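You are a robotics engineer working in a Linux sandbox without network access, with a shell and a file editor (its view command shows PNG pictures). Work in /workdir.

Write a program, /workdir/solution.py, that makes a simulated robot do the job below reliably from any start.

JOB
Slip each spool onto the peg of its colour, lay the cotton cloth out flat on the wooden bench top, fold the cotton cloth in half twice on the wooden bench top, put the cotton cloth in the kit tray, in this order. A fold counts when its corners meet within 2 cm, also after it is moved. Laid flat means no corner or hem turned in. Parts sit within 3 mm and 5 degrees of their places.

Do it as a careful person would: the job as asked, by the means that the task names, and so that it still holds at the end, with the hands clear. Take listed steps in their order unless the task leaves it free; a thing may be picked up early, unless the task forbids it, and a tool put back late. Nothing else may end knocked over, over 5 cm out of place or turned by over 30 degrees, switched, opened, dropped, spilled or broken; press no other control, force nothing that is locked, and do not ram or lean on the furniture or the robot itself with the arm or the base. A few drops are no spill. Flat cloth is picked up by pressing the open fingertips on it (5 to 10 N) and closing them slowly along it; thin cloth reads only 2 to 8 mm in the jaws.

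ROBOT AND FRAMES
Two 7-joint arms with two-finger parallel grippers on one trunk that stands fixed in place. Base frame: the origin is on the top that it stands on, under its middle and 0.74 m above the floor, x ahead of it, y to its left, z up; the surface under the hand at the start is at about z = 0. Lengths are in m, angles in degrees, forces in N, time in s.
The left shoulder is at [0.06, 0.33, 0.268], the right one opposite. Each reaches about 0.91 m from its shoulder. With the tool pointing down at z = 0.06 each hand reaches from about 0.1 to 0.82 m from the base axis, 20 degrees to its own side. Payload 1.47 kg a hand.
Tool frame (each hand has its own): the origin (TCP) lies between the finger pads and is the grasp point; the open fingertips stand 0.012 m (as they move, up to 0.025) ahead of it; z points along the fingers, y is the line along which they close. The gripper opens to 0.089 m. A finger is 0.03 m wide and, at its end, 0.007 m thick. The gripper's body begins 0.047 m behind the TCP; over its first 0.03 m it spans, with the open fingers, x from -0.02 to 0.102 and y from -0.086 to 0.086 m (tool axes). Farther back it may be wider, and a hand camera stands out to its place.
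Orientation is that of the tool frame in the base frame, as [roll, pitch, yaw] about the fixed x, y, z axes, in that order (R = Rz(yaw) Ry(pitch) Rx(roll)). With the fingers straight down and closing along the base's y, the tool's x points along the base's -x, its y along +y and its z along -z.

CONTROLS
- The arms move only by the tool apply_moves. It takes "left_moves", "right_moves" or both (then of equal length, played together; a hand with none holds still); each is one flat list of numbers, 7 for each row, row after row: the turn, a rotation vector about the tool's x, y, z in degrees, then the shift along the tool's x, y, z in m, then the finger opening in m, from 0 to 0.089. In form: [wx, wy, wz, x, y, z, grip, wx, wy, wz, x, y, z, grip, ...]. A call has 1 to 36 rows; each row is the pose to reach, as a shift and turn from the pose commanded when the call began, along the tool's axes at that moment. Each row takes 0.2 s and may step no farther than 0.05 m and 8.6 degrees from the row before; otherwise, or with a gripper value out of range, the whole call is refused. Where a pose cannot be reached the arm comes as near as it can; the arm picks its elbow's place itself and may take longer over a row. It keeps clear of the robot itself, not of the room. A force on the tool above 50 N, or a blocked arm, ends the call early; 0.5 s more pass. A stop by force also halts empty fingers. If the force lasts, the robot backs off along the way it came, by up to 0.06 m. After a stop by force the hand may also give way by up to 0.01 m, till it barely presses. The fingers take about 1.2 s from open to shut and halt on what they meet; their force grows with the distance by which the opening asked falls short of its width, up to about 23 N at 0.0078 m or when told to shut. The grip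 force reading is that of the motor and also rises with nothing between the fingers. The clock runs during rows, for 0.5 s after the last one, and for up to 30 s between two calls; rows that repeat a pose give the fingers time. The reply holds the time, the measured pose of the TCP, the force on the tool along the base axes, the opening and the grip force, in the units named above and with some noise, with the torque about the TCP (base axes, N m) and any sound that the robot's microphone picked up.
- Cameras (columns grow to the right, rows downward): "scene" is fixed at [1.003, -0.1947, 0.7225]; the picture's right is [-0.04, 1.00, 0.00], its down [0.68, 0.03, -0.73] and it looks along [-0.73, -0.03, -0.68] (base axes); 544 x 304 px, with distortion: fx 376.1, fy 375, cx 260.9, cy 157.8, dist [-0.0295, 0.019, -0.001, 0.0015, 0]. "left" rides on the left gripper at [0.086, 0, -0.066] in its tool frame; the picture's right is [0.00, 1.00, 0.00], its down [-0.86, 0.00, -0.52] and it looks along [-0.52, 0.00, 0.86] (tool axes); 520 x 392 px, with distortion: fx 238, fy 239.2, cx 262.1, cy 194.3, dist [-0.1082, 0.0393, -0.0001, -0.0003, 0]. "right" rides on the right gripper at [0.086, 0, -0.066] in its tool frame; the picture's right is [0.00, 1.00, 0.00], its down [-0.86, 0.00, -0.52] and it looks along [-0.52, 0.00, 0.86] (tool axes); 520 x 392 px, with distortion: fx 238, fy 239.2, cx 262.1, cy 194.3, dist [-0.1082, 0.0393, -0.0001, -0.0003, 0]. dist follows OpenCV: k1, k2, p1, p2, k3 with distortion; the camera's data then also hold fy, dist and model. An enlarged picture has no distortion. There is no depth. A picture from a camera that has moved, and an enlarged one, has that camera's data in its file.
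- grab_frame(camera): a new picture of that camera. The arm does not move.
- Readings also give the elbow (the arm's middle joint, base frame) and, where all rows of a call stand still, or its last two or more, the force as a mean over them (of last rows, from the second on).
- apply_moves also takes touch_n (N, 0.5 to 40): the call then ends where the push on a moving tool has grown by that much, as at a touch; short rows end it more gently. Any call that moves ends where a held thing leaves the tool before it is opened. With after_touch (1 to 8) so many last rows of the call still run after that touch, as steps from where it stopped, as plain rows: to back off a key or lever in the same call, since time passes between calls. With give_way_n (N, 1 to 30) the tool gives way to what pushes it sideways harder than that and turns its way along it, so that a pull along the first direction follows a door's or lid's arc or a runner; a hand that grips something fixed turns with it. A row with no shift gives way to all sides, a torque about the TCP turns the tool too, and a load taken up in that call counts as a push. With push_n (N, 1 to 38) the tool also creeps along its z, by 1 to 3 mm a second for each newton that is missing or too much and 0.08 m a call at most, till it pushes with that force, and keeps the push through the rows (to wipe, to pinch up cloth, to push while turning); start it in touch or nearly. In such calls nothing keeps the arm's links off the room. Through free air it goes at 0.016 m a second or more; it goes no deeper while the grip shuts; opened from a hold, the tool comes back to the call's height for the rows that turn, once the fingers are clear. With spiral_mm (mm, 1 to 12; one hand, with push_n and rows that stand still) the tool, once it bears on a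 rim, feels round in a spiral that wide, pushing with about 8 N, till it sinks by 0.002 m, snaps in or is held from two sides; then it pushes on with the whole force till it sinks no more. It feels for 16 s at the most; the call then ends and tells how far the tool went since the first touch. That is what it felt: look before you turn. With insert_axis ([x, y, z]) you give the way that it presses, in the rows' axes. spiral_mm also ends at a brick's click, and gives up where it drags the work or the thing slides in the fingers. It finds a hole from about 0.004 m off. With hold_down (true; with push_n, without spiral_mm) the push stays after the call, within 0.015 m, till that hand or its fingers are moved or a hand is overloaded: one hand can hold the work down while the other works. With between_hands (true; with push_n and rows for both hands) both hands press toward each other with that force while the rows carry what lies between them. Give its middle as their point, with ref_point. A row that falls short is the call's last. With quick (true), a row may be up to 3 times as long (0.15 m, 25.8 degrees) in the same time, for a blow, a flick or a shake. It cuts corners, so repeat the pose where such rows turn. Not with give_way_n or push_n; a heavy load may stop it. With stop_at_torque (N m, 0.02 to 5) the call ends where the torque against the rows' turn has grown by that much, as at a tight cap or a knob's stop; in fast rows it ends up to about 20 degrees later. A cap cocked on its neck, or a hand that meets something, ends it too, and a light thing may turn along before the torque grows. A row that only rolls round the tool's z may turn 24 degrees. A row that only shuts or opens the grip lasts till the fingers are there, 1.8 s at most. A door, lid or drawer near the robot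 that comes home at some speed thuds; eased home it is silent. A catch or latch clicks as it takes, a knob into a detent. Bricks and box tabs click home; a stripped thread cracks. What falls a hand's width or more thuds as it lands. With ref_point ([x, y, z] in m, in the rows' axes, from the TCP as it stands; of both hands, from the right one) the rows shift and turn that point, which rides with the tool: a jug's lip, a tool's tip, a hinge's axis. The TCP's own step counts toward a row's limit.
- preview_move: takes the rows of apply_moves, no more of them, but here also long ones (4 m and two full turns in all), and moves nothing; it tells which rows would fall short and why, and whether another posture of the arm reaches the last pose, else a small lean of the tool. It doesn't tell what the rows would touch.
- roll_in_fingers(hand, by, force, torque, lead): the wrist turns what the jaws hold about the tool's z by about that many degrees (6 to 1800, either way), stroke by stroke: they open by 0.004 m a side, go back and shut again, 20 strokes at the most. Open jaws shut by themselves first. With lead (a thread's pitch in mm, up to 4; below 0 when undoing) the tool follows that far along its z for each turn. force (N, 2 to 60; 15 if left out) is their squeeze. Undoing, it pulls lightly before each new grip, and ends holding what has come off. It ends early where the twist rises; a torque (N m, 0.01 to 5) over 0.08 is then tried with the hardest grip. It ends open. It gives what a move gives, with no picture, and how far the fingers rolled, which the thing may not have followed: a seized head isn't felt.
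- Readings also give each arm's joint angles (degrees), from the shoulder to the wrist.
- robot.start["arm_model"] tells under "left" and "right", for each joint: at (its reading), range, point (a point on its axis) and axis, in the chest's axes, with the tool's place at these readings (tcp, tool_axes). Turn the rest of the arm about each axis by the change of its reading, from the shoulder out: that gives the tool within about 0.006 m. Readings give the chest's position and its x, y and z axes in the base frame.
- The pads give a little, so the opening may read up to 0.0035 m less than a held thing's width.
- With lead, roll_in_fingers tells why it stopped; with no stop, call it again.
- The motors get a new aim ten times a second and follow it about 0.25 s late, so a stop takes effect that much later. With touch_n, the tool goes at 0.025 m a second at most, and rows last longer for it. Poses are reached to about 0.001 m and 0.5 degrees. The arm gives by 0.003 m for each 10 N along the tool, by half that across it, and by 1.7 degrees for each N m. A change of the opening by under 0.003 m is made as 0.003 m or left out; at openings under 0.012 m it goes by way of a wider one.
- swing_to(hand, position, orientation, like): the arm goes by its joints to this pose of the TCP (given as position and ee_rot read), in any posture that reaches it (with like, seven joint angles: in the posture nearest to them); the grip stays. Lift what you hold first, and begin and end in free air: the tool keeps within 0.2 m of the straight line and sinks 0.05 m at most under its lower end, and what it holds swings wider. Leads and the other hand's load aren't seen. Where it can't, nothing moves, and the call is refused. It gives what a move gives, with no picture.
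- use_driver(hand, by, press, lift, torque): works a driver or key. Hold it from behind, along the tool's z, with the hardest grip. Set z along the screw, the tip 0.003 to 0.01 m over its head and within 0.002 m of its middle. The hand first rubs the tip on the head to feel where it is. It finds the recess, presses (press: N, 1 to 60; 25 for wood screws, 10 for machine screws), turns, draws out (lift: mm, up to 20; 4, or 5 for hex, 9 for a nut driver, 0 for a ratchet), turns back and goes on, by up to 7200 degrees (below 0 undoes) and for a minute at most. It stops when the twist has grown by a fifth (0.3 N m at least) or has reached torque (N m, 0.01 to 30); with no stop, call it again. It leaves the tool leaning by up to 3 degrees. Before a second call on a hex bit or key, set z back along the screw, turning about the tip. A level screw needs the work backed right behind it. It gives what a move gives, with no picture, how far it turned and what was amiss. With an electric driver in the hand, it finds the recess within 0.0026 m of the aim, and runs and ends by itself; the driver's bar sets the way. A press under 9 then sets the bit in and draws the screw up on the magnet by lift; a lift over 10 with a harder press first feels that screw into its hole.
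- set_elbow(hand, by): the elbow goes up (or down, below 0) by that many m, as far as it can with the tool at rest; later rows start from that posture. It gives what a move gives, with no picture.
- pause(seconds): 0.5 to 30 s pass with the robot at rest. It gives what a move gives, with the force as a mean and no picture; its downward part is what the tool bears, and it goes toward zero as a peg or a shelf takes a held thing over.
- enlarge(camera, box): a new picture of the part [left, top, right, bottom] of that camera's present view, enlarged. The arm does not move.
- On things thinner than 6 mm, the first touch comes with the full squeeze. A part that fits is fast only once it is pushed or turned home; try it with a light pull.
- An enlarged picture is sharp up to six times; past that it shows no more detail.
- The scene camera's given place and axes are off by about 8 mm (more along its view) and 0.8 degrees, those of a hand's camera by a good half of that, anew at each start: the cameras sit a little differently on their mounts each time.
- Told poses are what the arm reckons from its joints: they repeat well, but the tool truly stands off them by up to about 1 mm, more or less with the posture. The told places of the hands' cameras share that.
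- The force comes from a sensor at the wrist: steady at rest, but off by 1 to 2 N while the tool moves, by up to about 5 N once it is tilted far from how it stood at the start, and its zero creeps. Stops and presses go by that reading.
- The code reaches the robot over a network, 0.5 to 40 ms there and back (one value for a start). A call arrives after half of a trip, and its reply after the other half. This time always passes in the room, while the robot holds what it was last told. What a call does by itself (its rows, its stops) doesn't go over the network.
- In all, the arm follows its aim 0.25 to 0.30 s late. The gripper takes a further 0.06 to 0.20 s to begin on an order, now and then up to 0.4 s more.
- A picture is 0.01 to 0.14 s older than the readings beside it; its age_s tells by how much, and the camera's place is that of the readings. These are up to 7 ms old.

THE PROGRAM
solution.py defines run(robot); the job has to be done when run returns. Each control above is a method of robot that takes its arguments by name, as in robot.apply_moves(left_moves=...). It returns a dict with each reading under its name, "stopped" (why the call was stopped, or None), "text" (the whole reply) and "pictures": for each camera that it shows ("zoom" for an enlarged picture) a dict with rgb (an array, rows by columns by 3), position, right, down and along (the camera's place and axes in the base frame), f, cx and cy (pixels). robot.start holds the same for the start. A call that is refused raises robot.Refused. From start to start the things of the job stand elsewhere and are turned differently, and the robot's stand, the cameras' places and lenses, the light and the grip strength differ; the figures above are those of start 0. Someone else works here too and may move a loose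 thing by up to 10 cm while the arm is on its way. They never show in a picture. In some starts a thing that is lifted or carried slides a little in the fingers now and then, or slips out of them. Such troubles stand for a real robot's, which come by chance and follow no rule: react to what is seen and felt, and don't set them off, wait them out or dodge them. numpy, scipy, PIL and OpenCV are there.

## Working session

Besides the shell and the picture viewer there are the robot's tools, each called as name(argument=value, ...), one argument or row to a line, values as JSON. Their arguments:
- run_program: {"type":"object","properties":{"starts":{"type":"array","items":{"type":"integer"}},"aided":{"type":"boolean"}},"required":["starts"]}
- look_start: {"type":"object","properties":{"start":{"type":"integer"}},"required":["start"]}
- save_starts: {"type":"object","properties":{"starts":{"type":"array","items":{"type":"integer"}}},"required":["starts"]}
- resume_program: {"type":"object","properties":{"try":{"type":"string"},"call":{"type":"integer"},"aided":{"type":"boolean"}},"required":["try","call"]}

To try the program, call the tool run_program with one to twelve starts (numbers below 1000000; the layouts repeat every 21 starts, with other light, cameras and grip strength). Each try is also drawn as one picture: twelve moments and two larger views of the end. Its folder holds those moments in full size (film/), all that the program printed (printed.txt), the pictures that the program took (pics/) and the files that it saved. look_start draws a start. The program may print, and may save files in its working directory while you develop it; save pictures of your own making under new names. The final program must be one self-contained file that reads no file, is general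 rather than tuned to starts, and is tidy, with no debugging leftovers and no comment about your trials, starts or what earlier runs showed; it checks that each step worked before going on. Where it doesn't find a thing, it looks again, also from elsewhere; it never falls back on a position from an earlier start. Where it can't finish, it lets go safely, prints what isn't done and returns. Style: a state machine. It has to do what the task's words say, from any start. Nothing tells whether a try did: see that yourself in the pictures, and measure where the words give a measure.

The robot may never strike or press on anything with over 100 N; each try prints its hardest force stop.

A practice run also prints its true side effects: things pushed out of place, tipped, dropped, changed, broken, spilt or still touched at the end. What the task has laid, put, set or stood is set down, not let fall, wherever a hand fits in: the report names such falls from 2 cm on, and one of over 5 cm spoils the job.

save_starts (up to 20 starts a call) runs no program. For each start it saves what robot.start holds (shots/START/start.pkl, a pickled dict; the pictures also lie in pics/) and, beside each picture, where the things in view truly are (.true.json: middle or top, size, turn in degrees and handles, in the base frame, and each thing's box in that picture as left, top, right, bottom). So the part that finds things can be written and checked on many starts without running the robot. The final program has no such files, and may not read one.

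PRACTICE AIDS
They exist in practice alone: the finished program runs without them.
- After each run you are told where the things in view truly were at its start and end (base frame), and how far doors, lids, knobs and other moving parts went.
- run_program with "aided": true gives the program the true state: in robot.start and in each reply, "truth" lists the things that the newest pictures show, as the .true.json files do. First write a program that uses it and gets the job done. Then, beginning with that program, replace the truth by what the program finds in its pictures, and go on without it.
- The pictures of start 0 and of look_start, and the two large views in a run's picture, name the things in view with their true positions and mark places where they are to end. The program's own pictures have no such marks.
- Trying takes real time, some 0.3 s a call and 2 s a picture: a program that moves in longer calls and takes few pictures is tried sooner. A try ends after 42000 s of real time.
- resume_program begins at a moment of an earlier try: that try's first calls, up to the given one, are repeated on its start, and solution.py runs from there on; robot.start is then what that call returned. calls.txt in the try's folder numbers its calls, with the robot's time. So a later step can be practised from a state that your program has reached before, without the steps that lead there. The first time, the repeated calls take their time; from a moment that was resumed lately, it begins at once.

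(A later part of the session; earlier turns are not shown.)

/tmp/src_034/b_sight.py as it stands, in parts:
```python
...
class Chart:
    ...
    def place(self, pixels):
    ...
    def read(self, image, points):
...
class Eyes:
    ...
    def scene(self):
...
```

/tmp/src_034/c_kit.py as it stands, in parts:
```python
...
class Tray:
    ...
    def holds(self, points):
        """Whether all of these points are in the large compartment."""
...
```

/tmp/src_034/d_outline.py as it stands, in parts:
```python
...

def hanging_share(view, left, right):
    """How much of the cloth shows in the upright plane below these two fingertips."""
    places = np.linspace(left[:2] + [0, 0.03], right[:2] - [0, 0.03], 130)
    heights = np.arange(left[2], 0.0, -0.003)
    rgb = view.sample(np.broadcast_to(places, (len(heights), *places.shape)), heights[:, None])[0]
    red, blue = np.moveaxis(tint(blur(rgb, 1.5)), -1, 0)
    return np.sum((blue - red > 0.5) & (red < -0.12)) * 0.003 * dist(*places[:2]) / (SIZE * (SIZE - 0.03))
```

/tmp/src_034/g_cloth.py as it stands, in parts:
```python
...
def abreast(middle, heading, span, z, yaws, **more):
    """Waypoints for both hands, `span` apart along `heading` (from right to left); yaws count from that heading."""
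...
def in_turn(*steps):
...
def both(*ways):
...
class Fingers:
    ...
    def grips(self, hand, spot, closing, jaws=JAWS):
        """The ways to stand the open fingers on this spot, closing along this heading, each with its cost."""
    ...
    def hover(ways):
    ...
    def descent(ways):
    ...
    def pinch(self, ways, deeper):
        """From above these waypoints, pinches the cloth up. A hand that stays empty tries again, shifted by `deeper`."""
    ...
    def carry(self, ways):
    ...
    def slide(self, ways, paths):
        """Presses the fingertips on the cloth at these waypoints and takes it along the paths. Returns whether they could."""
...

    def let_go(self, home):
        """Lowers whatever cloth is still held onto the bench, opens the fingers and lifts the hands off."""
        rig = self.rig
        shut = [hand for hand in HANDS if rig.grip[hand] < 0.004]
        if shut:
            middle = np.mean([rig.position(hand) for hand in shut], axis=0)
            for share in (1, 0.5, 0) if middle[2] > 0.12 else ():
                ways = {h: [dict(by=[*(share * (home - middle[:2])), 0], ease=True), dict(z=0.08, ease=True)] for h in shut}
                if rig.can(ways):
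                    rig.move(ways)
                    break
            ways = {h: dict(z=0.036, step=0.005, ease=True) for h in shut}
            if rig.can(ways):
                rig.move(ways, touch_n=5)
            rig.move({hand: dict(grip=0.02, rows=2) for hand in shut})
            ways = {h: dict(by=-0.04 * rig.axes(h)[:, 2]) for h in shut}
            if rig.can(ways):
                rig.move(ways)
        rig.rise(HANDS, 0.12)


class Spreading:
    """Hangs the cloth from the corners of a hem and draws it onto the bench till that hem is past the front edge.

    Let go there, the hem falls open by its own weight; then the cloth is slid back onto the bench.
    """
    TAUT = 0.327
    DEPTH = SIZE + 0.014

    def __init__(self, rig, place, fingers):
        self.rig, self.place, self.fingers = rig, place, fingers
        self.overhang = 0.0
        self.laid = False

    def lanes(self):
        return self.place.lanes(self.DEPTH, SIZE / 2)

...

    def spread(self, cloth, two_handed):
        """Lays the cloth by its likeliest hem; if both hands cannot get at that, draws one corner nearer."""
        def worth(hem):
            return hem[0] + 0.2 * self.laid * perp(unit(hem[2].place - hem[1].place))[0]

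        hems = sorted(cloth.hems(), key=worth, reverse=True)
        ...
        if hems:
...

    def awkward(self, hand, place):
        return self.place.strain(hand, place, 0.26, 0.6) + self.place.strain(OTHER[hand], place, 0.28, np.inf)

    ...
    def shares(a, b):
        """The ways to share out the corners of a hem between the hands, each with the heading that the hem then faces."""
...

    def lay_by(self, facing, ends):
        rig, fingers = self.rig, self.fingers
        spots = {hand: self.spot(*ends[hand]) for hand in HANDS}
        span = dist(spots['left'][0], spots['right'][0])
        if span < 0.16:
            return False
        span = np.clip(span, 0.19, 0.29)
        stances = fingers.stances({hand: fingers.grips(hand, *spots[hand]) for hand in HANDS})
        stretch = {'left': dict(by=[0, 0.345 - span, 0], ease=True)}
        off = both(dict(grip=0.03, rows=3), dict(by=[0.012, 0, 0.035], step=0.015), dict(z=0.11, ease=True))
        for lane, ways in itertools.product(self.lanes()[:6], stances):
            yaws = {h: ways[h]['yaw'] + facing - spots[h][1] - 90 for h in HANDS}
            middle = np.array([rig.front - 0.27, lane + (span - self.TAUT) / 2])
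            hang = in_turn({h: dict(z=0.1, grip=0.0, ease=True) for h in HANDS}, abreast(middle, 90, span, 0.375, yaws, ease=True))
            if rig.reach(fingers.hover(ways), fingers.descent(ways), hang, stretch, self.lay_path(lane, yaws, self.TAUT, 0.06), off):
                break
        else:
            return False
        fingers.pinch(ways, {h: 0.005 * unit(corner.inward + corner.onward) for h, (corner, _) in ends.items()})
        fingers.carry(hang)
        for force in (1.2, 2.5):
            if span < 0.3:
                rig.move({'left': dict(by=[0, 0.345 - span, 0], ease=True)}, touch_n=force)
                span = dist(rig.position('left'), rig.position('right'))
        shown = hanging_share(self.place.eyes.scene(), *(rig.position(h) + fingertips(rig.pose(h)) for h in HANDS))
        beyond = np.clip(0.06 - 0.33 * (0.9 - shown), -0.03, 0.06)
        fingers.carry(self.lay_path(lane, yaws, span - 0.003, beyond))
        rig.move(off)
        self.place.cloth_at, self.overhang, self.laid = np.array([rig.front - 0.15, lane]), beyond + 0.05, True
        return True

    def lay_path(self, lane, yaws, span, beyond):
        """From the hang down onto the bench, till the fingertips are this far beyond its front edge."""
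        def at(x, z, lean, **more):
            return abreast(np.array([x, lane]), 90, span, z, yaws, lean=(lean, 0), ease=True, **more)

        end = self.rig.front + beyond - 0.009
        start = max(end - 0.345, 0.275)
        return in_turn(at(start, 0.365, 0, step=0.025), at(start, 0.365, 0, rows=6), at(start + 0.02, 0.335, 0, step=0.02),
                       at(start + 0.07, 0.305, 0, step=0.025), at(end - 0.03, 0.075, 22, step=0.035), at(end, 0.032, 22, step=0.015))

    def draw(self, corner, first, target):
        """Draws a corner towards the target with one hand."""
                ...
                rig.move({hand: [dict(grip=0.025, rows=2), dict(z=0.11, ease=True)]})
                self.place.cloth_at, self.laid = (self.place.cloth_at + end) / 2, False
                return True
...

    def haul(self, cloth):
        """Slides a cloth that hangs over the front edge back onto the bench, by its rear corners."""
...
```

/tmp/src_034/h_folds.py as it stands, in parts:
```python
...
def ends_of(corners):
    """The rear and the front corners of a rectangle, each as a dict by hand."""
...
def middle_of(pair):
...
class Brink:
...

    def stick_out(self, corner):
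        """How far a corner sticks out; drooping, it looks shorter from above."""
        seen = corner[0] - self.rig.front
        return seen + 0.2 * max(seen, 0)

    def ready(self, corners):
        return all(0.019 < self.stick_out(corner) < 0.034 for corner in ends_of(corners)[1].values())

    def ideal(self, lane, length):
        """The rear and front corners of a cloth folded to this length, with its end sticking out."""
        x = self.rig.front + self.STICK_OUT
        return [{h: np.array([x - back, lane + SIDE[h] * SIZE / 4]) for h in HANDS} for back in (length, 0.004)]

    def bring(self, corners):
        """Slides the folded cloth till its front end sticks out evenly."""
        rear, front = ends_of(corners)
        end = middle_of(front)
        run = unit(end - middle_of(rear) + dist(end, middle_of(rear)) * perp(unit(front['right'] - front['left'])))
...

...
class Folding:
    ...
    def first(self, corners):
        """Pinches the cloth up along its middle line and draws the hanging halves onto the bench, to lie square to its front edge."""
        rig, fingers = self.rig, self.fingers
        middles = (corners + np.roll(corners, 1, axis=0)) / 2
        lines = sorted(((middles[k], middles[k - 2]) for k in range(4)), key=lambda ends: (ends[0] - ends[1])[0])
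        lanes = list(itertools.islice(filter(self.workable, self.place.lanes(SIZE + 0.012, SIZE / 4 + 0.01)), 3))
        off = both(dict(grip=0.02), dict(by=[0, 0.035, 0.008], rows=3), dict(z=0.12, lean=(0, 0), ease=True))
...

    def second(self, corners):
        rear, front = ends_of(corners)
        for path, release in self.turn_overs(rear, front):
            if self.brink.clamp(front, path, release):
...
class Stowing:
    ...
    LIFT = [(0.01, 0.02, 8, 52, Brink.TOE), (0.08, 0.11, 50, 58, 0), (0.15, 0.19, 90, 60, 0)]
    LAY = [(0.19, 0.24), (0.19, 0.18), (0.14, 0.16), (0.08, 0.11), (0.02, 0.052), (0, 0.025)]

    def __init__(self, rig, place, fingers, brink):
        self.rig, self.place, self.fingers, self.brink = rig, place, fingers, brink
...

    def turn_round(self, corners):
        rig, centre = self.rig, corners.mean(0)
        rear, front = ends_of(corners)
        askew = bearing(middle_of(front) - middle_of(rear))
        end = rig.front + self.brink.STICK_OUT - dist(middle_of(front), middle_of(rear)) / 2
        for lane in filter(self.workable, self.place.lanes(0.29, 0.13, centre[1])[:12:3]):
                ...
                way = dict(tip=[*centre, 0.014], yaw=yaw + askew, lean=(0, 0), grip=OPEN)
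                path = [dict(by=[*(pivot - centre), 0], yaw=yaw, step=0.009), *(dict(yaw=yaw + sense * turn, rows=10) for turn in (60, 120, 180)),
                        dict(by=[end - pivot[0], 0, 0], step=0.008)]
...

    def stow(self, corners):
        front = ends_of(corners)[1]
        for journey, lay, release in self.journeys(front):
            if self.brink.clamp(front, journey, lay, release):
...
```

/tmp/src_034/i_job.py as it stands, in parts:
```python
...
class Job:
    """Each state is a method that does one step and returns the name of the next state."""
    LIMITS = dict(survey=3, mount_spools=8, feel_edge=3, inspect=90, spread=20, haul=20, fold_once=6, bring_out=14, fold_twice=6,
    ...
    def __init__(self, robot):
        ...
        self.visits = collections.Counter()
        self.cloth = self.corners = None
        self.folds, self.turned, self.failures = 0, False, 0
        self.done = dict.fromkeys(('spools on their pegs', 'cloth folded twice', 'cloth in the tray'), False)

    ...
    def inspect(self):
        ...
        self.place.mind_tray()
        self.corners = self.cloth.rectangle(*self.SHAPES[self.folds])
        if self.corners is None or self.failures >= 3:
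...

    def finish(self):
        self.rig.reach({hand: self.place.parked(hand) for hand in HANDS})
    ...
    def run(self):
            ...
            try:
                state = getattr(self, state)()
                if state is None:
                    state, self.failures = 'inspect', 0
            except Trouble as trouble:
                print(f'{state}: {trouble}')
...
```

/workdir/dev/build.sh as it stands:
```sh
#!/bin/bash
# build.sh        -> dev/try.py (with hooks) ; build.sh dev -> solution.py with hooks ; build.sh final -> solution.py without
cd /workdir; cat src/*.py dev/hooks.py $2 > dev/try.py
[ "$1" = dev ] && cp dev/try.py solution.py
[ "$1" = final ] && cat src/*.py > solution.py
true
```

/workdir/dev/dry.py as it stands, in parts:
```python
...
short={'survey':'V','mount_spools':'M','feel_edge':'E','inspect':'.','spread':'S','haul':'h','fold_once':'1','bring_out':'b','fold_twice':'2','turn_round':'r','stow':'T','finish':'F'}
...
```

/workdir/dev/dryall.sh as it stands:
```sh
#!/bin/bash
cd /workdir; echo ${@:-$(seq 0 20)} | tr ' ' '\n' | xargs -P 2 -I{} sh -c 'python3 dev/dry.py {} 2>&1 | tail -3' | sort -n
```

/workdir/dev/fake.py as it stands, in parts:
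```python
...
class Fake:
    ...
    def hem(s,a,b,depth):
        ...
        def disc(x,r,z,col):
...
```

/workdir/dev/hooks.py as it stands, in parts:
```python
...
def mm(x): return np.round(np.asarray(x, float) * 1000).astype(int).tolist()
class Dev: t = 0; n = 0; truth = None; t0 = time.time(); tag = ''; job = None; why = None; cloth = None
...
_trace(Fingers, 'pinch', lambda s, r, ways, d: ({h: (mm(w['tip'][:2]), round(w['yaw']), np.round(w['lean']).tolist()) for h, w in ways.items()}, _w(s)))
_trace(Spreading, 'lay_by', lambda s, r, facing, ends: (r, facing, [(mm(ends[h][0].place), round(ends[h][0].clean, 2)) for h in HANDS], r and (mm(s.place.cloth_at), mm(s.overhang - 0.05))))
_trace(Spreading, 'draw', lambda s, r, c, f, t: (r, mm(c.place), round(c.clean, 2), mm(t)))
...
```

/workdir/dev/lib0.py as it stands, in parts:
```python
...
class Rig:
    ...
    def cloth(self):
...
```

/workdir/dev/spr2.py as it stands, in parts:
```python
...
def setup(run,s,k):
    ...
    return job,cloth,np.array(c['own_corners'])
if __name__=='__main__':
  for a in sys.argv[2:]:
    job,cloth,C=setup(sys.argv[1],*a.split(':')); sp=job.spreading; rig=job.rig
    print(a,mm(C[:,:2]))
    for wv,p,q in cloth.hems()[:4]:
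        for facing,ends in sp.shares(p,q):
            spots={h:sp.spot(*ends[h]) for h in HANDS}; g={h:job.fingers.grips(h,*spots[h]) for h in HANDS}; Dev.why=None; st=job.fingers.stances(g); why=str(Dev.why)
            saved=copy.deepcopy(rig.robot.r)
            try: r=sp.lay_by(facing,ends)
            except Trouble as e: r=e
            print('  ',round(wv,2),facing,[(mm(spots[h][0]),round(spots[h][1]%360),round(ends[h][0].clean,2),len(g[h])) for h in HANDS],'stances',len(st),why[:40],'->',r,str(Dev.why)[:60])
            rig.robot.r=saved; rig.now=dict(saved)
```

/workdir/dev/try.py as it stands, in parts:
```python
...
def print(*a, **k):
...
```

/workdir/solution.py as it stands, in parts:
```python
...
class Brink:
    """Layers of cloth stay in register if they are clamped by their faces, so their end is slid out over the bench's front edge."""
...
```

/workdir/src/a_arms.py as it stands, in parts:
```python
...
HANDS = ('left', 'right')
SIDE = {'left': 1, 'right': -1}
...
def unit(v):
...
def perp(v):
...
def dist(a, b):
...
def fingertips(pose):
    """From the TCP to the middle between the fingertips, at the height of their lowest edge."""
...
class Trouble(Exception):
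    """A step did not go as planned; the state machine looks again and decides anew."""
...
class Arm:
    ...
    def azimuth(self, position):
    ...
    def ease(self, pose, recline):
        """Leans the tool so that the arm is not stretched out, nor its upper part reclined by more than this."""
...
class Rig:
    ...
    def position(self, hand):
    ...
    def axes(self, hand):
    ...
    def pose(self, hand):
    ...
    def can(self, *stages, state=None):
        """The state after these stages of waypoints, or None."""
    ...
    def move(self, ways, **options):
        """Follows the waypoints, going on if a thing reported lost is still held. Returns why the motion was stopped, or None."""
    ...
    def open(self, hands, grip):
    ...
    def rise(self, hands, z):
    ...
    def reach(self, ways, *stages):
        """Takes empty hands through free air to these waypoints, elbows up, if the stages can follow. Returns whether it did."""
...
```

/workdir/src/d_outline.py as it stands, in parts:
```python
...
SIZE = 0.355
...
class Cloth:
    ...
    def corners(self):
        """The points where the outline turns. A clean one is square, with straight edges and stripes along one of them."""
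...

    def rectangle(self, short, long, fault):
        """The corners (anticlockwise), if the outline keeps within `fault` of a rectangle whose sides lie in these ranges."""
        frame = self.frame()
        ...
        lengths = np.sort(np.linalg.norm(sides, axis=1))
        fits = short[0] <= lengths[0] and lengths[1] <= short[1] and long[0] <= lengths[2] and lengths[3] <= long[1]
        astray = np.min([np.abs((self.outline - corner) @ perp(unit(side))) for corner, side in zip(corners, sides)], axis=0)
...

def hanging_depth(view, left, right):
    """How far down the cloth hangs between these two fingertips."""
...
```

```bash
cd /workdir; python3 - <<'E'
def sub(path,old,new):
    s=open(path).read(); assert s.count(old)==1,(path,old,s.count(old))
    open(path,'w').write(s.replace(old,new))
def between(path,a,b,new):
    s=open(path).read(); i=s.index(a); j=s.index(b,i) if b else len(s)
    open(path,'w').write(s[:i]+new+s[j:])
G='src/g_cloth.py'
between(G,"    def let_go(self, home):","class Spreading:",'''    def let_go(self, home):
        """Lowers whatever cloth is still held onto the bench, opens the fingers and lifts the hands off."""
        rig = self.rig
        shut = [hand for hand in HANDS if rig.grip[hand] < 0.004]

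        def attempt(*choices, **options):
            for ways in choices:
                with contextlib.suppress(Trouble):
                    return rig.move({hand: ways for hand in shut}, **options)

        if shut:
            middle = np.mean([rig.position(hand) for hand in shut], axis=0)
            if middle[2] > 0.12:
                attempt(*([dict(by=[*(share * (home - middle[:2])), 0], ease=True), dict(z=0.08, ease=True)] for share in (1, 0.5, 0)))
            attempt(dict(z=0.036, step=0.005, ease=True), touch_n=5)
            rig.open(shut, 0.02)
            for hand in shut:
                with contextlib.suppress(Trouble):
                    rig.move({hand: dict(by=-0.04 * rig.axes(hand)[:, 2])})
        rig.rise(HANDS, 0.12)


''')
sub(G,"""    TAUT = 0.327
""","""    TAUT = 0.327
    BEYOND = 0.027
""")
sub(G,"""        self.overhang = 0.0
        self.laid = False
""","""        self.laid = self.drawn = False
""")
between(G,"    def spread(self, cloth, two_handed):","    def awkward(self",'''    def spread(self, cloth, skip):
        """Lays the cloth by one of its likeliest hems; if both hands cannot get at any, draws one corner nearer."""
        def worth(hem):
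            forward, sideward = perp(unit(hem[1].place - hem[2].place))
            return hem[0] + 0.3 * self.laid * (abs(sideward) - max(forward, 0))

        hems = [hem for hem in cloth.hems() if max(hem[1].place[0], hem[2].place[0]) < self.rig.front + 0.003]
        hems.sort(key=worth, reverse=True)
        wide = [hem for hem in hems if dist(hem[1].place, hem[2].place) > 0.18 and (self.drawn or self.laid or worth(hem) > worth(hems[0]) - 0.7)]
        if any(self.lay_by(*share) for hem in wide[skip:6] for share in self.shares(*hem[1:])):
            return
        home, pulls = self.home(), []
        if hems:
            ends = self.shares(*hems[0][1:])[0][1]
            for hand in sorted(HANDS, key=lambda h: -self.awkward(h, ends[h][0].place)):
                pulls.append((*ends[hand], home + [-0.02, 0.14 * SIDE[hand]]))
        pulls += [(corner, True, home) for corner in sorted(cloth.corners(), key=lambda corner: -corner.clean)]
        pulls.sort(key=lambda pull: unit(pull[2] - pull[0].place) @ unit(pull[0].place - cloth.centre) < -0.1)
        if not any(self.draw(*pull) for pull in pulls):
            raise Trouble('no corner of the cloth is in reach')

''')
between(G,"    def lay_by(self, facing, ends):","    def draw(self, corner",'''    def lay_by(self, facing, ends):
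        """Lays the cloth by these two corners. Returns whether the hands could get at them."""
        rig, fingers = self.rig, self.fingers
        spots = {hand: self.spot(*ends[hand]) for hand in HANDS}
        span = np.clip(dist(spots['left'][0], spots['right'][0]), 0.19, 0.29)
        stances = fingers.stances({hand: fingers.grips(hand, *spots[hand]) for hand in HANDS})
        stretch = {'left': dict(by=[0, 0.345 - span, 0], ease=True)}
        off = both(dict(grip=0.03, rows=3), dict(by=[0.012, 0, 0.035], step=0.015), dict(z=0.11, ease=True))
        for lane, ways in itertools.product(self.lanes()[:7:3], stances):
            yaws = {h: ways[h]['yaw'] + facing - spots[h][1] - 90 for h in HANDS}
            middle = np.array([rig.front - 0.27, lane + (span - self.TAUT) / 2])
            hang = in_turn({h: dict(z=0.1, grip=0.0, ease=True) for h in HANDS}, abreast(middle, 90, span, 0.375, yaws, ease=True))
            if rig.reach(fingers.hover(ways), fingers.descent(ways), hang, stretch, self.lay_path(lane, yaws, self.TAUT, self.BEYOND), off):
                break
        else:
            return False
        fingers.pinch(ways, {h: 0.005 * unit(corner.inward + corner.onward) for h, (corner, _) in ends.items()})
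        fingers.carry(hang)
        for force in (1.2, 2.5):
            if span < 0.3:
                rig.move({'left': dict(by=[0, 0.345 - span, 0], ease=True)}, touch_n=force)
                span = dist(rig.position('left'), rig.position('right'))
        depth = hanging_depth(self.place.eyes.scene(), *(rig.position(h) + fingertips(rig.pose(h)) for h in HANDS))
        paths = [self.lay_path(lane, yaws, span - 0.003, self.BEYOND if depth > 0.18 else -0.05, lean) for lean in (22, 10)]
        fingers.carry(next((path for path in paths if rig.can(path, off)), paths[0]))
        rig.move(off)
        self.place.cloth_at, self.laid, self.drawn = np.array([rig.front - 0.15, lane]), True, False
        return True

    def lay_path(self, lane, yaws, span, beyond, lean=22):
        """From the hang down onto the bench, till the fingertips are this far beyond its front edge."""
        def at(x, z, lean, **more):
            return abreast(np.array([x, lane]), 90, span, z, yaws, lean=(lean, 0), ease=True, **more)

        end = self.rig.front + beyond - 0.009
        start = max(end - 0.345, 0.285)
        return in_turn(at(start, 0.365, 0, step=0.025), at(start, 0.365, 0, rows=6), at(start + 0.02, 0.335, 0, step=0.02),
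                       at(start + 0.07, 0.305, 0, step=0.025), at(end - 0.03, 0.075, lean, step=0.035), at(end, 0.032, lean, step=0.015))

''')
sub(G,"self.place.cloth_at, self.laid = (self.place.cloth_at + end) / 2, False","self.place.cloth_at, self.laid, self.drawn = (self.place.cloth_at + end) / 2, False, True")
between(G,"    def haul(self, cloth):",None,'''    def hauls(self, cloth):
        """How far each of the rear corners has to go back for the whole cloth to fit on the bench."""
        ahead = np.array([cloth.outline[np.argmax(cloth.outline @ [-1, SIDE[h]]), 0] for h in HANDS]) - self.rig.front + self.DEPTH
        return dict(zip(HANDS, ahead if np.ptp(ahead) < 0.04 else [ahead.mean()] * 2))

    def haul(self, cloth):
        """Slides a cloth that hangs over the front edge back onto the bench, by its rear corners."""
        rig, chart, shifts = self.rig, cloth.chart, self.hauls(cloth)
        extra = max(0.015 - min(shifts.values()), 0)
        for inset, turn in itertools.product((0.025, 0.045), (0, 60, -60)):
            inner = chart.points[cv2.erode(cloth.mask, disc(inset / chart.step)) > 0]
            ways, paths = {}, {}
            for h in HANDS if len(inner) else ():
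                spot, by = inner[np.argmax(inner @ [-1, SIDE[h]])], [-shifts[h] - extra, 0.002 * SIDE[h]]
                yaw = rig.arm[h].azimuth(spot) + 180 + SIDE[h] * turn
                leans = [rig.arm[h].ease(np.array([*place, 0.03, yaw, 0, 0, 0]), 21)[4:6] for place in (spot, spot + by)]
                ways[h] = dict(tip=[*spot, 0.008], yaw=yaw, lean=max(leans, key=np.linalg.norm), grip=0.012)
                paths[h] = [dict(by=[*by, 0], step=0.008)]
            if ways and any(self.fingers.slide({h: ways[h] for h in hands}, {h: paths[h] for h in hands})
                            for hands in [HANDS] + [[h] for h in HANDS] * (inset > 0.03 and turn < 0)):
                self.place.cloth_at = self.place.cloth_at - [sum(shifts.values()) / 4, 0]
                return
        raise Trouble('the rear of the cloth is out of reach')
''')
H='src/h_folds.py'
between(H,"    def stick_out(self, corner):","    def ideal(self",'''    def stick_out(self, corner):
        return corner[0] - self.rig.front

    def ends(self, corners, length):
        """The rear and front corners of a cloth of this length. Those that droop over the edge are placed as if they did not."""
        rear, front = ends_of(corners)
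        for h in HANDS:
            if self.stick_out(front[h]) > 0.003:
                front[h] = rear[h] + unit(front[h] - rear[h]) * max(dist(front[h], rear[h]), length + 0.002)
        return rear, front

    def ready(self, front):
        return all(abs(self.stick_out(corner) - self.STICK_OUT) < 0.0075 for corner in front.values())

''')
sub(H,"for back in (length, 0.004)]","for back in (length, 0)]")
sub(H,'''    def bring(self, corners):
        """Slides the folded cloth till its front end sticks out evenly."""
        rear, front = ends_of(corners)
''','''    def bring(self, rear, front):
        """Slides the folded cloth till its front end sticks out evenly."""
''')
sub(H,'''        """Pinches the cloth up along its middle line and draws the hanging halves onto the bench, to lie square to its front edge."""
''','''        """Pinches the cloth up along its middle line and draws the hanging halves onto the bench, to lie square to its front edge.

        If it can be done, the front half goes underneath: its corners curl downwards and so do not catch on the bench.
        """
''')
sub(H,"key=lambda ends: (ends[0] - ends[1])[0])","key=lambda ends: (ends[0] - ends[1]) @ [1, -2])")
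sub(H,'''    def second(self, corners):
        rear, front = ends_of(corners)
''','''    def second(self, rear, front):
''')
sub(H,'''    def turn_round(self, corners):
        rig, centre = self.rig, corners.mean(0)
        rear, front = ends_of(corners)
''','''    def turn_round(self, rear, front):
        rig, centre = self.rig, (middle_of(rear) + middle_of(front)) / 2
''')
sub(H,"end = rig.front + self.brink.STICK_OUT - dist(middle_of(front), middle_of(rear)) / 2","end = rig.front - SIZE / 4 - 0.005")
sub(H,"""*(dict(yaw=yaw + sense * turn, rows=10) for turn in (60, 120, 180)),""","""*(dict(yaw=yaw + sense * (turn + self.LAG), rows=10) for turn in (55, 118, 180)),""")
sub(H,"""(0.02, 0.052), (0, 0.025)]
""","""(0.02, 0.052), (0, 0.025)]
    LAG = 13
""")
sub(H,'''    def stow(self, corners):
        front = ends_of(corners)[1]
''','''    def stow(self, front):
''')
D='src/d_outline.py'
sub(D,'''    def rectangle(self, short, long, fault):
        """The corners (anticlockwise), if the outline keeps within `fault` of a rectangle whose sides lie in these ranges."""''','''    def rectangle(self, short, long, fault, droop=0.0):
        """The corners (anticlockwise), if the outline keeps within `fault` of a rectangle whose sides lie in these ranges.

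        An end that droops may make the sides look shorter.
        """''')
sub(D,"fits = short[0] <= lengths[0] and lengths[1] <= short[1] and long[0] <= lengths[2] and lengths[3] <= long[1]","fits = short[0] - droop <= lengths[0] and lengths[1] <= short[1] and long[0] - droop <= lengths[2] and lengths[3] <= long[1]")
J='src/i_job.py'
sub(J,"        self.cloth = self.corners = None\n        self.folds, self.turned, self.failures = 0, False, 0\n","        self.cloth = self.corners = self.ends = None\n        self.folds, self.failures, self.steps = 0, 0, []\n")
between(J,"        self.corners = self.cloth.rectangle(*self.SHAPES","    def finish(self):",'''        overhangs = self.cloth.outline[:, 0].max() > self.rig.front - 0.003
        self.corners = self.cloth.rectangle(*self.SHAPES[self.folds], droop=0.02 * (overhangs and self.folds > 0))
        if self.corners is None or self.failures >= 3:
            self.folds, self.corners = 0, None
        self.done['cloth folded twice'] = self.folds == 2
        self.done['cloth in the tray'] = self.place.tray.holds(self.cloth.outline)
        if self.folds == 0:
            if overhangs and self.failures < 2 and self.steps[-2:] != ['haul'] * 2 and max(self.spreading.hauls(self.cloth).values()) > -0.03:
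                return 'haul'
            return 'spread' if self.corners is None else 'fold_once'
        self.ends = self.brink.ends(self.corners, SIZE / self.folds)
        if self.folds == 2 and self.done['cloth in the tray']:
            return 'finish'
        if self.steps[-1] == 'fold_twice':
            return 'turn_round'
        if not self.brink.ready(self.ends[1]):
            return 'bring_out'
        return 'fold_twice' if self.folds == 1 else 'stow'

    def spread(self):
        self.spreading.spread(self.cloth, skip=self.failures % 3)

    def haul(self):
        self.spreading.haul(self.cloth)

    def fold_once(self):
        self.folding.first(self.corners)
        self.folds = 1

    def bring_out(self):
        self.brink.bring(*self.ends)

    def fold_twice(self):
        self.folding.second(*self.ends)
        self.folds = 2

    def turn_round(self):
        self.stowing.turn_round(*self.ends)

    def stow(self):
        self.stowing.stow(self.ends[1])

''')
sub(J,"""                state = getattr(self, state)()
                if state is None:
                    state, self.failures = 'inspect', 0
""","""                following = getattr(self, state)()
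                if following is None:
                    self.steps.append(state)
                    self.failures = 0
                state = following or 'inspect'
""")
sub(J,"Each state is a method that does one step and returns the name of the next state.","Each state is a method that returns the name of the next state; a step with the cloth returns nothing and is followed by 'inspect'.")
K='dev/hooks.py'
sub(K,"r and (mm(s.place.cloth_at), mm(s.overhang - 0.05))))","mm(s.place.cloth_at) if r else str(Dev.why)))")
s=open(K).read().replace('hanging_share','hanging_depth'); open(K,'w').write(s)
E
sed -i 's/Job.mount_spools = no_spools; STOP_AT = (.stow.,)/Job.mount_spools = no_spools/' dev/e26.py; cat dev/dry.py; dev/build.sh x; cd dev; time python3 spr2.py 034 23:57 38:182 30:82 2>&1 | tail -20
```

```text
import os; os.environ['OMP_NUM_THREADS']=os.environ['OPENBLAS_NUM_THREADS']='1'
import sys,time; sys.path.insert(0,'/workdir/dev')
from fake import *
cv2.setNumThreads(1)
n=int(sys.argv[1]); ns=load(n,'/workdir/dev/try.py'); f=Fake(n,ns); t=time.time(); ns['run'](f); L=open('log.txt').read().splitlines()
short={'survey':'V','mount_spools':'M','feel_edge':'E','inspect':'.','spread':'S','haul':'h','fold_once':'1','bring_out':'b','fold_twice':'2','turn_round':'r','stow':'T','finish':'F'}
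print(n,''.join(short[l.split()[1]] if l.startswith('STATE') else '!' if l.startswith('TROUBLE') else 'd' if l.startswith('DRAW (True') else '' for l in L),'sim',f.r['time_s'],'cpu',round(time.time()-t),L[-1],*[l[:330] for l in L if l.startswith('TROUBLE')][:1])
23:57 [[380, 158], [307, -132], [607, -172], [577, 74]]
   0.3 0 [([576, -35], 315, 0.0, 10), ([582, -146], 350, 0.01, 10)] stances 4 arms(21, 16)-22 -> True arms(21, 16)-22
   0.46 0 [([574, 60], 306, 0.02, 10), ([582, -146], 350, 0.01, 10)] stances 4 None -> True None
   0.47 0 [([562, 84], 7, 0.0, 10), ([582, -146], 350, 0.01, 10)] stances 4 None -> True arms(21, 21)-1
   -0.66 0 [([374, 115], 44, 0.0, 8), ([582, -146], 350, 0.01, 10)] stances 4 None -> True None
38:182 [[330, 55], [270, -206], [625, -201], [595, 142]]
   2.8 0 [([573, 108], 22, 0.13, 10), ([592, -189], 3, 0.94, 10)] stances 4 None -> True None
   -0.44 0 [([296, 22], 88, 0.24, 10), ([592, -189], 3, 0.94, 10)] stances 4 None -> True None
   -0.55 0 [([295, -195], 179, 0.87, 10), ([592, -189], 3, 0.94, 10)] stances 4 None -> True None
   -0.55 180 [([592, -189], 3, 0.94, 4), ([295, -195], 179, 0.87, 10)] stances 4 None -> True IKl[592,-190,34][49,-15,0,125,0,65,0]
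   -1.27 180 [([583, 103], 112, 0.13, 10), ([607, -172], 273, 0.94, 10)] stances 4 None -> True None
30:82 [[344, 59], [267, -177], [594, -186], [538, 134]]
   1.29 0 [([557, 61], 350, 0.02, 10), ([561, -161], 355, 0.35, 10)] stances 4 arms(21, 21)-5 -> True arms(21, 21)-5
   2.05 0 [([528, 105], 16, 0.2, 10), ([561, -161], 355, 0.35, 10)] stances 4 None -> True None
   -0.59 0 [([284, 55], 92, 0.55, 10), ([561, -161], 355, 0.35, 10)] stances 4 None -> True None
   -0.86 0 [([298, -166], 175, 0.97, 10), ([561, -161], 355, 0.35, 10)] stances 4 None -> True arms(21, 21)-5
   -0.86 180 [([561, -161], 355, 0.35, 6), ([298, -166], 175, 0.97, 10)] stances 4 None -> True rack-1
real	0m14.405s
user	0m13.741s
sys	0m0.372s
```

```bash
cd /workdir/dev; python3 - <<'E'
s=open('spr2.py').read(); i=s.index("if __name__")
s=s[:i]+'''if __name__=='__main__':
  for a in sys.argv[2:]:
    job,cloth,C=setup(sys.argv[1],*a.rstrip('L').split(':')); sp=job.spreading; sp.laid=a.endswith('L'); t=time.time(); n0=len(open('log.txt').readlines())
    try: sp.spread(cloth,0); r=''
    except Trouble as e: r=e
    out=[]
    for l in open('log.txt').readlines()[n0:]:
        if l.startswith('LAY_BY ('):
            m=eval(l[7:]); e=[np.linalg.norm(C[:,:2]*1000-x[0],axis=1) for x in m[2]]
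            out.append(f"{'OK' if m[0] else 'no'}{m[1]}"+str([(x[0],x[1],f'c{k.argmin()}+{k.min():.0f}') for x,k in zip(m[2],e)]).replace("'",'').replace(' ','')+('' if m[0] else m[3][:16]))
        if l.startswith('DRAW (True'): out.append(l.strip())
    print(a,round(time.time()-t),'s',*out,r,flush=True)
'''
open('spr2.py','w').write(s)
E
(python3 spr2.py 034 23:57L 23:89L 23:121L 23:153L 23:185L 24:116L 24:148L 24:180L 24:212L 24:244L 38:71L 38:103L 38:122L 38:141L 38:182L 30:82L 30:114L 25:83L 36:84L 26:231L 33:69L 27:134L > /tmp/a.txt 2>&1; cat /tmp/a.txt; python3 spr2.py 034 22:24 23:25 24:22 25:25 26:27 27:23 28:35 30:23 31:26 33:25 36:26 38:26 24:36 26:39 26:53 27:37 30:37 38:40 2>&1)
```

```text
23:57L 1 s OK180[([380,152],0.0,c0+6),([311,-134],0.89,c1+4)] 
23:89L 1 s OK0[([594,-200],0.74,c1+53),([311,-189],0.92,c2+5)] 
23:121L 1 s OK0[([585,-204],0.94,c2+50),([283,-209],0.95,c1+4)] 
23:153L 1 s no0[([571,-202],0.77,c1+46),([285,-148],0.94,c2+4)]arms(21, 20)1 OK180[([285,-148],0.94,c2+4),([571,-202],0.77,c1+46)] 
23:185L 1 s no0[([576,-244],0.92,c2+51),([282,-192],0.87,c1+4)]arms(10, 12)-12 OK180[([282,-192],0.87,c1+4),([576,-244],0.92,c2+51)] 
24:116L 1 s OK0[([592,-198],0.71,c0+5),([270,-120],0.27,c3+5)] 
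24:148L 1 s no0[([615,-190],0.69,c0+4),([280,-163],0.22,c3+5)]arms(11, 12)10 OK180[([280,-163],0.22,c3+5),([615,-190],0.69,c0+4)] 
24:180L 1 s OK0[([589,-175],0.77,c3+49),([295,-164],0.88,c0+2)] 
24:212L 1 s no0[([576,-227],0.7,c0+51),([317,-219],0.91,c3+33)]arms(21, 21)-7 OK180[([317,-219],0.91,c3+33),([576,-227],0.7,c0+51)] 
24:244L 1 s OK0[([599,-187],0.61,c3+66),([322,-171],0.94,c0+2)] 
38:71L 1 s no0[([572,-224],0.76,c2+40),([334,-167],0.97,c1+2)]arms(10, 12)10 OK180[([334,-167],0.97,c1+2),([572,-224],0.76,c2+40)] 
38:103L 2 s no180[([356,153],0.0,c3+12),([283,-173],0.94,c2+3)]l32rim-3 OK0[([573,-202],0.52,c1+48),([283,-173],0.94,c2+3)] 
38:122L 1 s no0[([609,-214],0.92,c2+43),([313,-185],0.74,c1+3)]arms(11, 12)7 OK180[([313,-185],0.74,c1+3),([609,-214],0.92,c2+43)] 
38:141L 1 s OK180[([391,156],0.15,c3+8),([317,-165],0.95,c2+1)] 
38:182L 1 s OK0[([622,-201],0.94,c2+3),([265,-208],0.87,c1+5)] 
30:82L 1 s OK0[([590,-185],0.35,c2+4),([267,-177],0.97,c1+0)] 
30:114L 1 s OK180[([299,103],0.91,c3+3),([299,-215],0.96,c2+1)] 
25:83L 1 s no0[([568,-196],0.8,c2+2),([230,-104],0.78,c1+2)]arms(11, 12)7 OK180[([230,-104],0.78,c1+2),([568,-196],0.8,c2+2)] 
36:84L 1 s OK180[([234,98],0.83,c0+4),([247,-250],0.89,c1+3)] 
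26:231L 1 s no0[([567,-169],0.4,c1+21),([297,-133],0.04,c2+15)]rack-4 OK180[([297,-133],0.04,c2+15),([567,-169],0.4,c1+21)] 
33:69L 1 s no0[([578,-268],0.95,c2+4),([229,-220],0.94,c1+4)]arms(10, 12)-4 OK180[([229,-220],0.94,c1+4),([578,-268],0.95,c2+4)] 
27:134L 1 s OK180[([208,136],0.86,c0+3),([210,-218],0.96,c1+1)] 
22:24 1 s OK0[([301,-126],0.15,c3+24),([398,-357],0.77,c2+2)] 
23:25 1 s OK0[([267,-223],0.01,c3+19),([434,-395],0.15,c2+2)] 
24:22 3 s no0[([226,-317],0.03,c3+6),([408,-379],0.36,c2+41)]arms(12, 2)8 no180[([408,-379],0.36,c2+41),([226,-317],0.03,c3+6)]arms(14, 14)-73 OK180[([379,-260],0.1,c2+126),([224,-440],0.29,c0+48)] 
25:25 1 s OK0[([257,-183],0.03,c3+20),([343,-408],0.75,c2+4)] 
26:27 1 s OK180[([173,-215],0.11,c3+33),([291,-368],0.0,c1+32)] 
27:23 2 s OK0[([155,-233],0.21,c3+35),([336,-342],0.88,c2+53)] 
28:35 1 s OK0[([190,-264],0.5,c3+18),([410,-393],0.45,c2+2)] 
30:23 2 s OK0[([186,-277],0.0,c3+19),([348,-400],0.0,c2+3)] 
31:26 2 s OK0[([154,-270],0.55,c3+32),([343,-434],0.71,c2+1)] 
33:25 1 s OK0[([304,-203],0.81,c3+38),([406,-432],0.47,c2+1)] 
36:26 1 s OK0[([275,-247],0.26,c3+17),([344,-484],0.0,c2+2)] 
38:26 2 s no0[([255,-305],0.1,c3+1),([352,-481],0.0,c2+3)]arms(12, 10)10 DRAW (True, [255, -305], 0.1, [416, 65]) 
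24:36 1 s no0[([408,-274],0.93,c2+54),([192,-202],0.46,c0+6)]arms(21, 21)-23 OK180[([192,-202],0.46,c0+6),([408,-274],0.93,c2+54)] 
26:39 1 s no0[([294,-19],0.0,c3+29),([395,-285],0.34,c2+31)]rack-1 OK180[([113,-179],0.55,c0+17),([395,-285],0.34,c2+31)] 
26:53 3 s no180[([165,40],0.38,c0+17),([149,-170],0.74,c1+21)]arms(12, 12)-8 no0[([419,-202],0.26,c2+31),([149,-170],0.74,c1+21)]rack-3 OK180[([149,-170],0.74,c1+21),([419,-202],0.26,c2+31)] 
27:37 1 s OK0[([266,-34],0.0,c3+52),([335,-293],0.69,c2+47)] 
30:37 2 s no0[([497,-261],0.87,c2+3),([174,-363],0.94,c1+2)]IKr[181,-331,34] no180[([174,-363],0.94,c1+2),([497,-261],0.87,c2+3)]arms(12, 10)10 OK0[([282,-5],0.06,c3+4),([497,-261],0.87,c2+3)] 
38:40 1 s no0[([453,-354],0.76,c2+44),([166,-320],0.94,c1+1)]IKr[191,-298,34] OK180[([166,-320],0.94,c1+1),([453,-354],0.76,c2+44)] 
```

```bash
cd /workdir; dev/build.sh x; time dev/dryall.sh 2>&1 | cut -c1-300
```

```text
0 VMME.Sd.S.h.1!.1!.1!.S.h.1!.1!.1!.S.h. sim 288.8 cpu 47 Not done: cloth folded twice, cloth in the tray TROUBLE there is no way to make the first fold ['fold_once:1748', 'g:1889', 'first:1568'] IKl[588,-377,34][48,-15,0,125,0,65,0]
1 VMME.S.h.1.b.2.r.b.T.F sim 290.8 cpu 32 The job is done.
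2 VMME.S.h.1.b.2.r.b.T.F sim 279.8 cpu 32 The job is done.
3 VMME.Sd.S.h.1.b.2.r.b.T.F sim 309.5 cpu 33 The job is done.
4 VMME.S.h.1.b.2.r.b.T.F sim 284.4 cpu 33 The job is done.
5 VMME.Sd.S.h.1.b.2.r.b.T.F sim 313.8 cpu 34 The job is done.
6 VMME.Sd.S.h.1.b.2.r.b.T.F sim 315.5 cpu 34 The job is done.
7 VMME.S.h.1.b.2.r.b.T.F sim 293.7 cpu 31 The job is done.
8 VMME.S.h.1.b.2.r.b.T.F sim 278.8 cpu 33 The job is done.
9 VMME.S.h.1.b.2.r.b.T.F sim 286.5 cpu 34 The job is done.
10 VMME.S.h.1.b.2.r.b.T.F sim 287.1 cpu 34 The job is done.
11 VMME.Sd.S.h.1.b.2.r.b.T.F sim 312.8 cpu 34 The job is done.
12 VMME.S.h.1.b.2.r.b.T.F sim 288.1 cpu 32 The job is done.
13 VMME.S.h.1.b.2.r.b.T.F sim 284.1 cpu 32 The job is done.
14 VMME.S.h.1.b.2.r.b.T.F sim 278.8 cpu 32 The job is done.
15 VMME.S.h.1.b.2.r.b.T.F sim 294.3 cpu 35 The job is done.
16 VMME.S.h.1.b.2.r.b.T.F sim 278.8 cpu 32 The job is done.
17 VMME.S.h.1.b.2.r.b.T.F sim 306.9 cpu 32 The job is done.
18 VMME.S.h.1.b.2.r.b.T.F sim 279.9 cpu 36 The job is done.
19 VMME.S.h.1.b.2.r.b.T.F sim 283.9 cpu 32 The job is done.
20 VMME.S.h.1.b.2.r.b.T.F sim 278.2 cpu 32 The job is done.
real	6m12.897s
user	11m33.797s
sys	0m15.251s
```

```bash
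cd /workdir; grep -h PINCH /tmp/start{1,6,7,15,16}/log.txt | cut -c1-200; echo 'MAX_REAL = 4500' > /tmp/x.py; dev/build.sh dev /tmp/x.py; python3 -c "import ast;ast.parse(open('solution.py').read())"
```

```text
PINCH ({'left': ([309, -181], 203, [-0.0, -0.0]), 'right': ([375, -333], 203, [-0.0, -0.0])}, [(0.004, 22), (0.004, 22)])
PINCH ({'left': ([427, 99], 90, [0.0, 0.0]), 'right': ([427, -223], 270, [-0.0, -0.0])}, [(0.004, 22), (0.004, 22)])
PINCH ({'left': ([191, -291], 227, [-0.0, -0.0])}, [(0.004, 22), ((0.089), 0)])
PINCH ({'left': ([248, -48], 92, [-0.0, 0.0]), 'right': ([255, -308], 272, [1.0, -24.0])}, [(0.004, 22), (0.004, 22)])
PINCH ({'left': ([376, 84], 90, [0.0, 0.0]), 'right': ([376, -238], 90, [0.0, 0.0])}, [(0.004, 22), (0.004, 22)])
PINCH ({'left': ([203, -306], 150, [-0.0, 0.0]), 'right': ([385, -411], 150, [-0.0, 0.0])}, [(0.004, 22), (0.004, 22)])
PINCH ({'left': ([427, -36], 90, [-0.0, 0.0]), 'right': ([427, -358], 90, [-0.0, 0.0])}, [(0.004, 22), (0.004, 22)])
PINCH ({'left': ([253, -286], 106, [-0.0, 0.0]), 'right': ([309, -477], 467, [-0.0, 0.0])}, [(0.004, 22), (0.004, 22)])
PINCH ({'left': ([377, 39], 90, [-0.0, 0.0]), 'right': ([377, -283], 90, [-0.0, 0.0])}, [(0.004, 22), (0.004, 22)])
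PINCH ({'left': ([199, -326], 147, [-0.0, 0.0]), 'right': ([335, -417], 146, [-10.0, 7.0])}, [(0.004, 22), (0.004, 22)])
PINCH ({'left': ([427, 99], 90, [-0.0, 0.0]), 'right': ([427, -223], 270, [0.0, -0.0])}, [(0.004, 22), (0.004, 22)])
```

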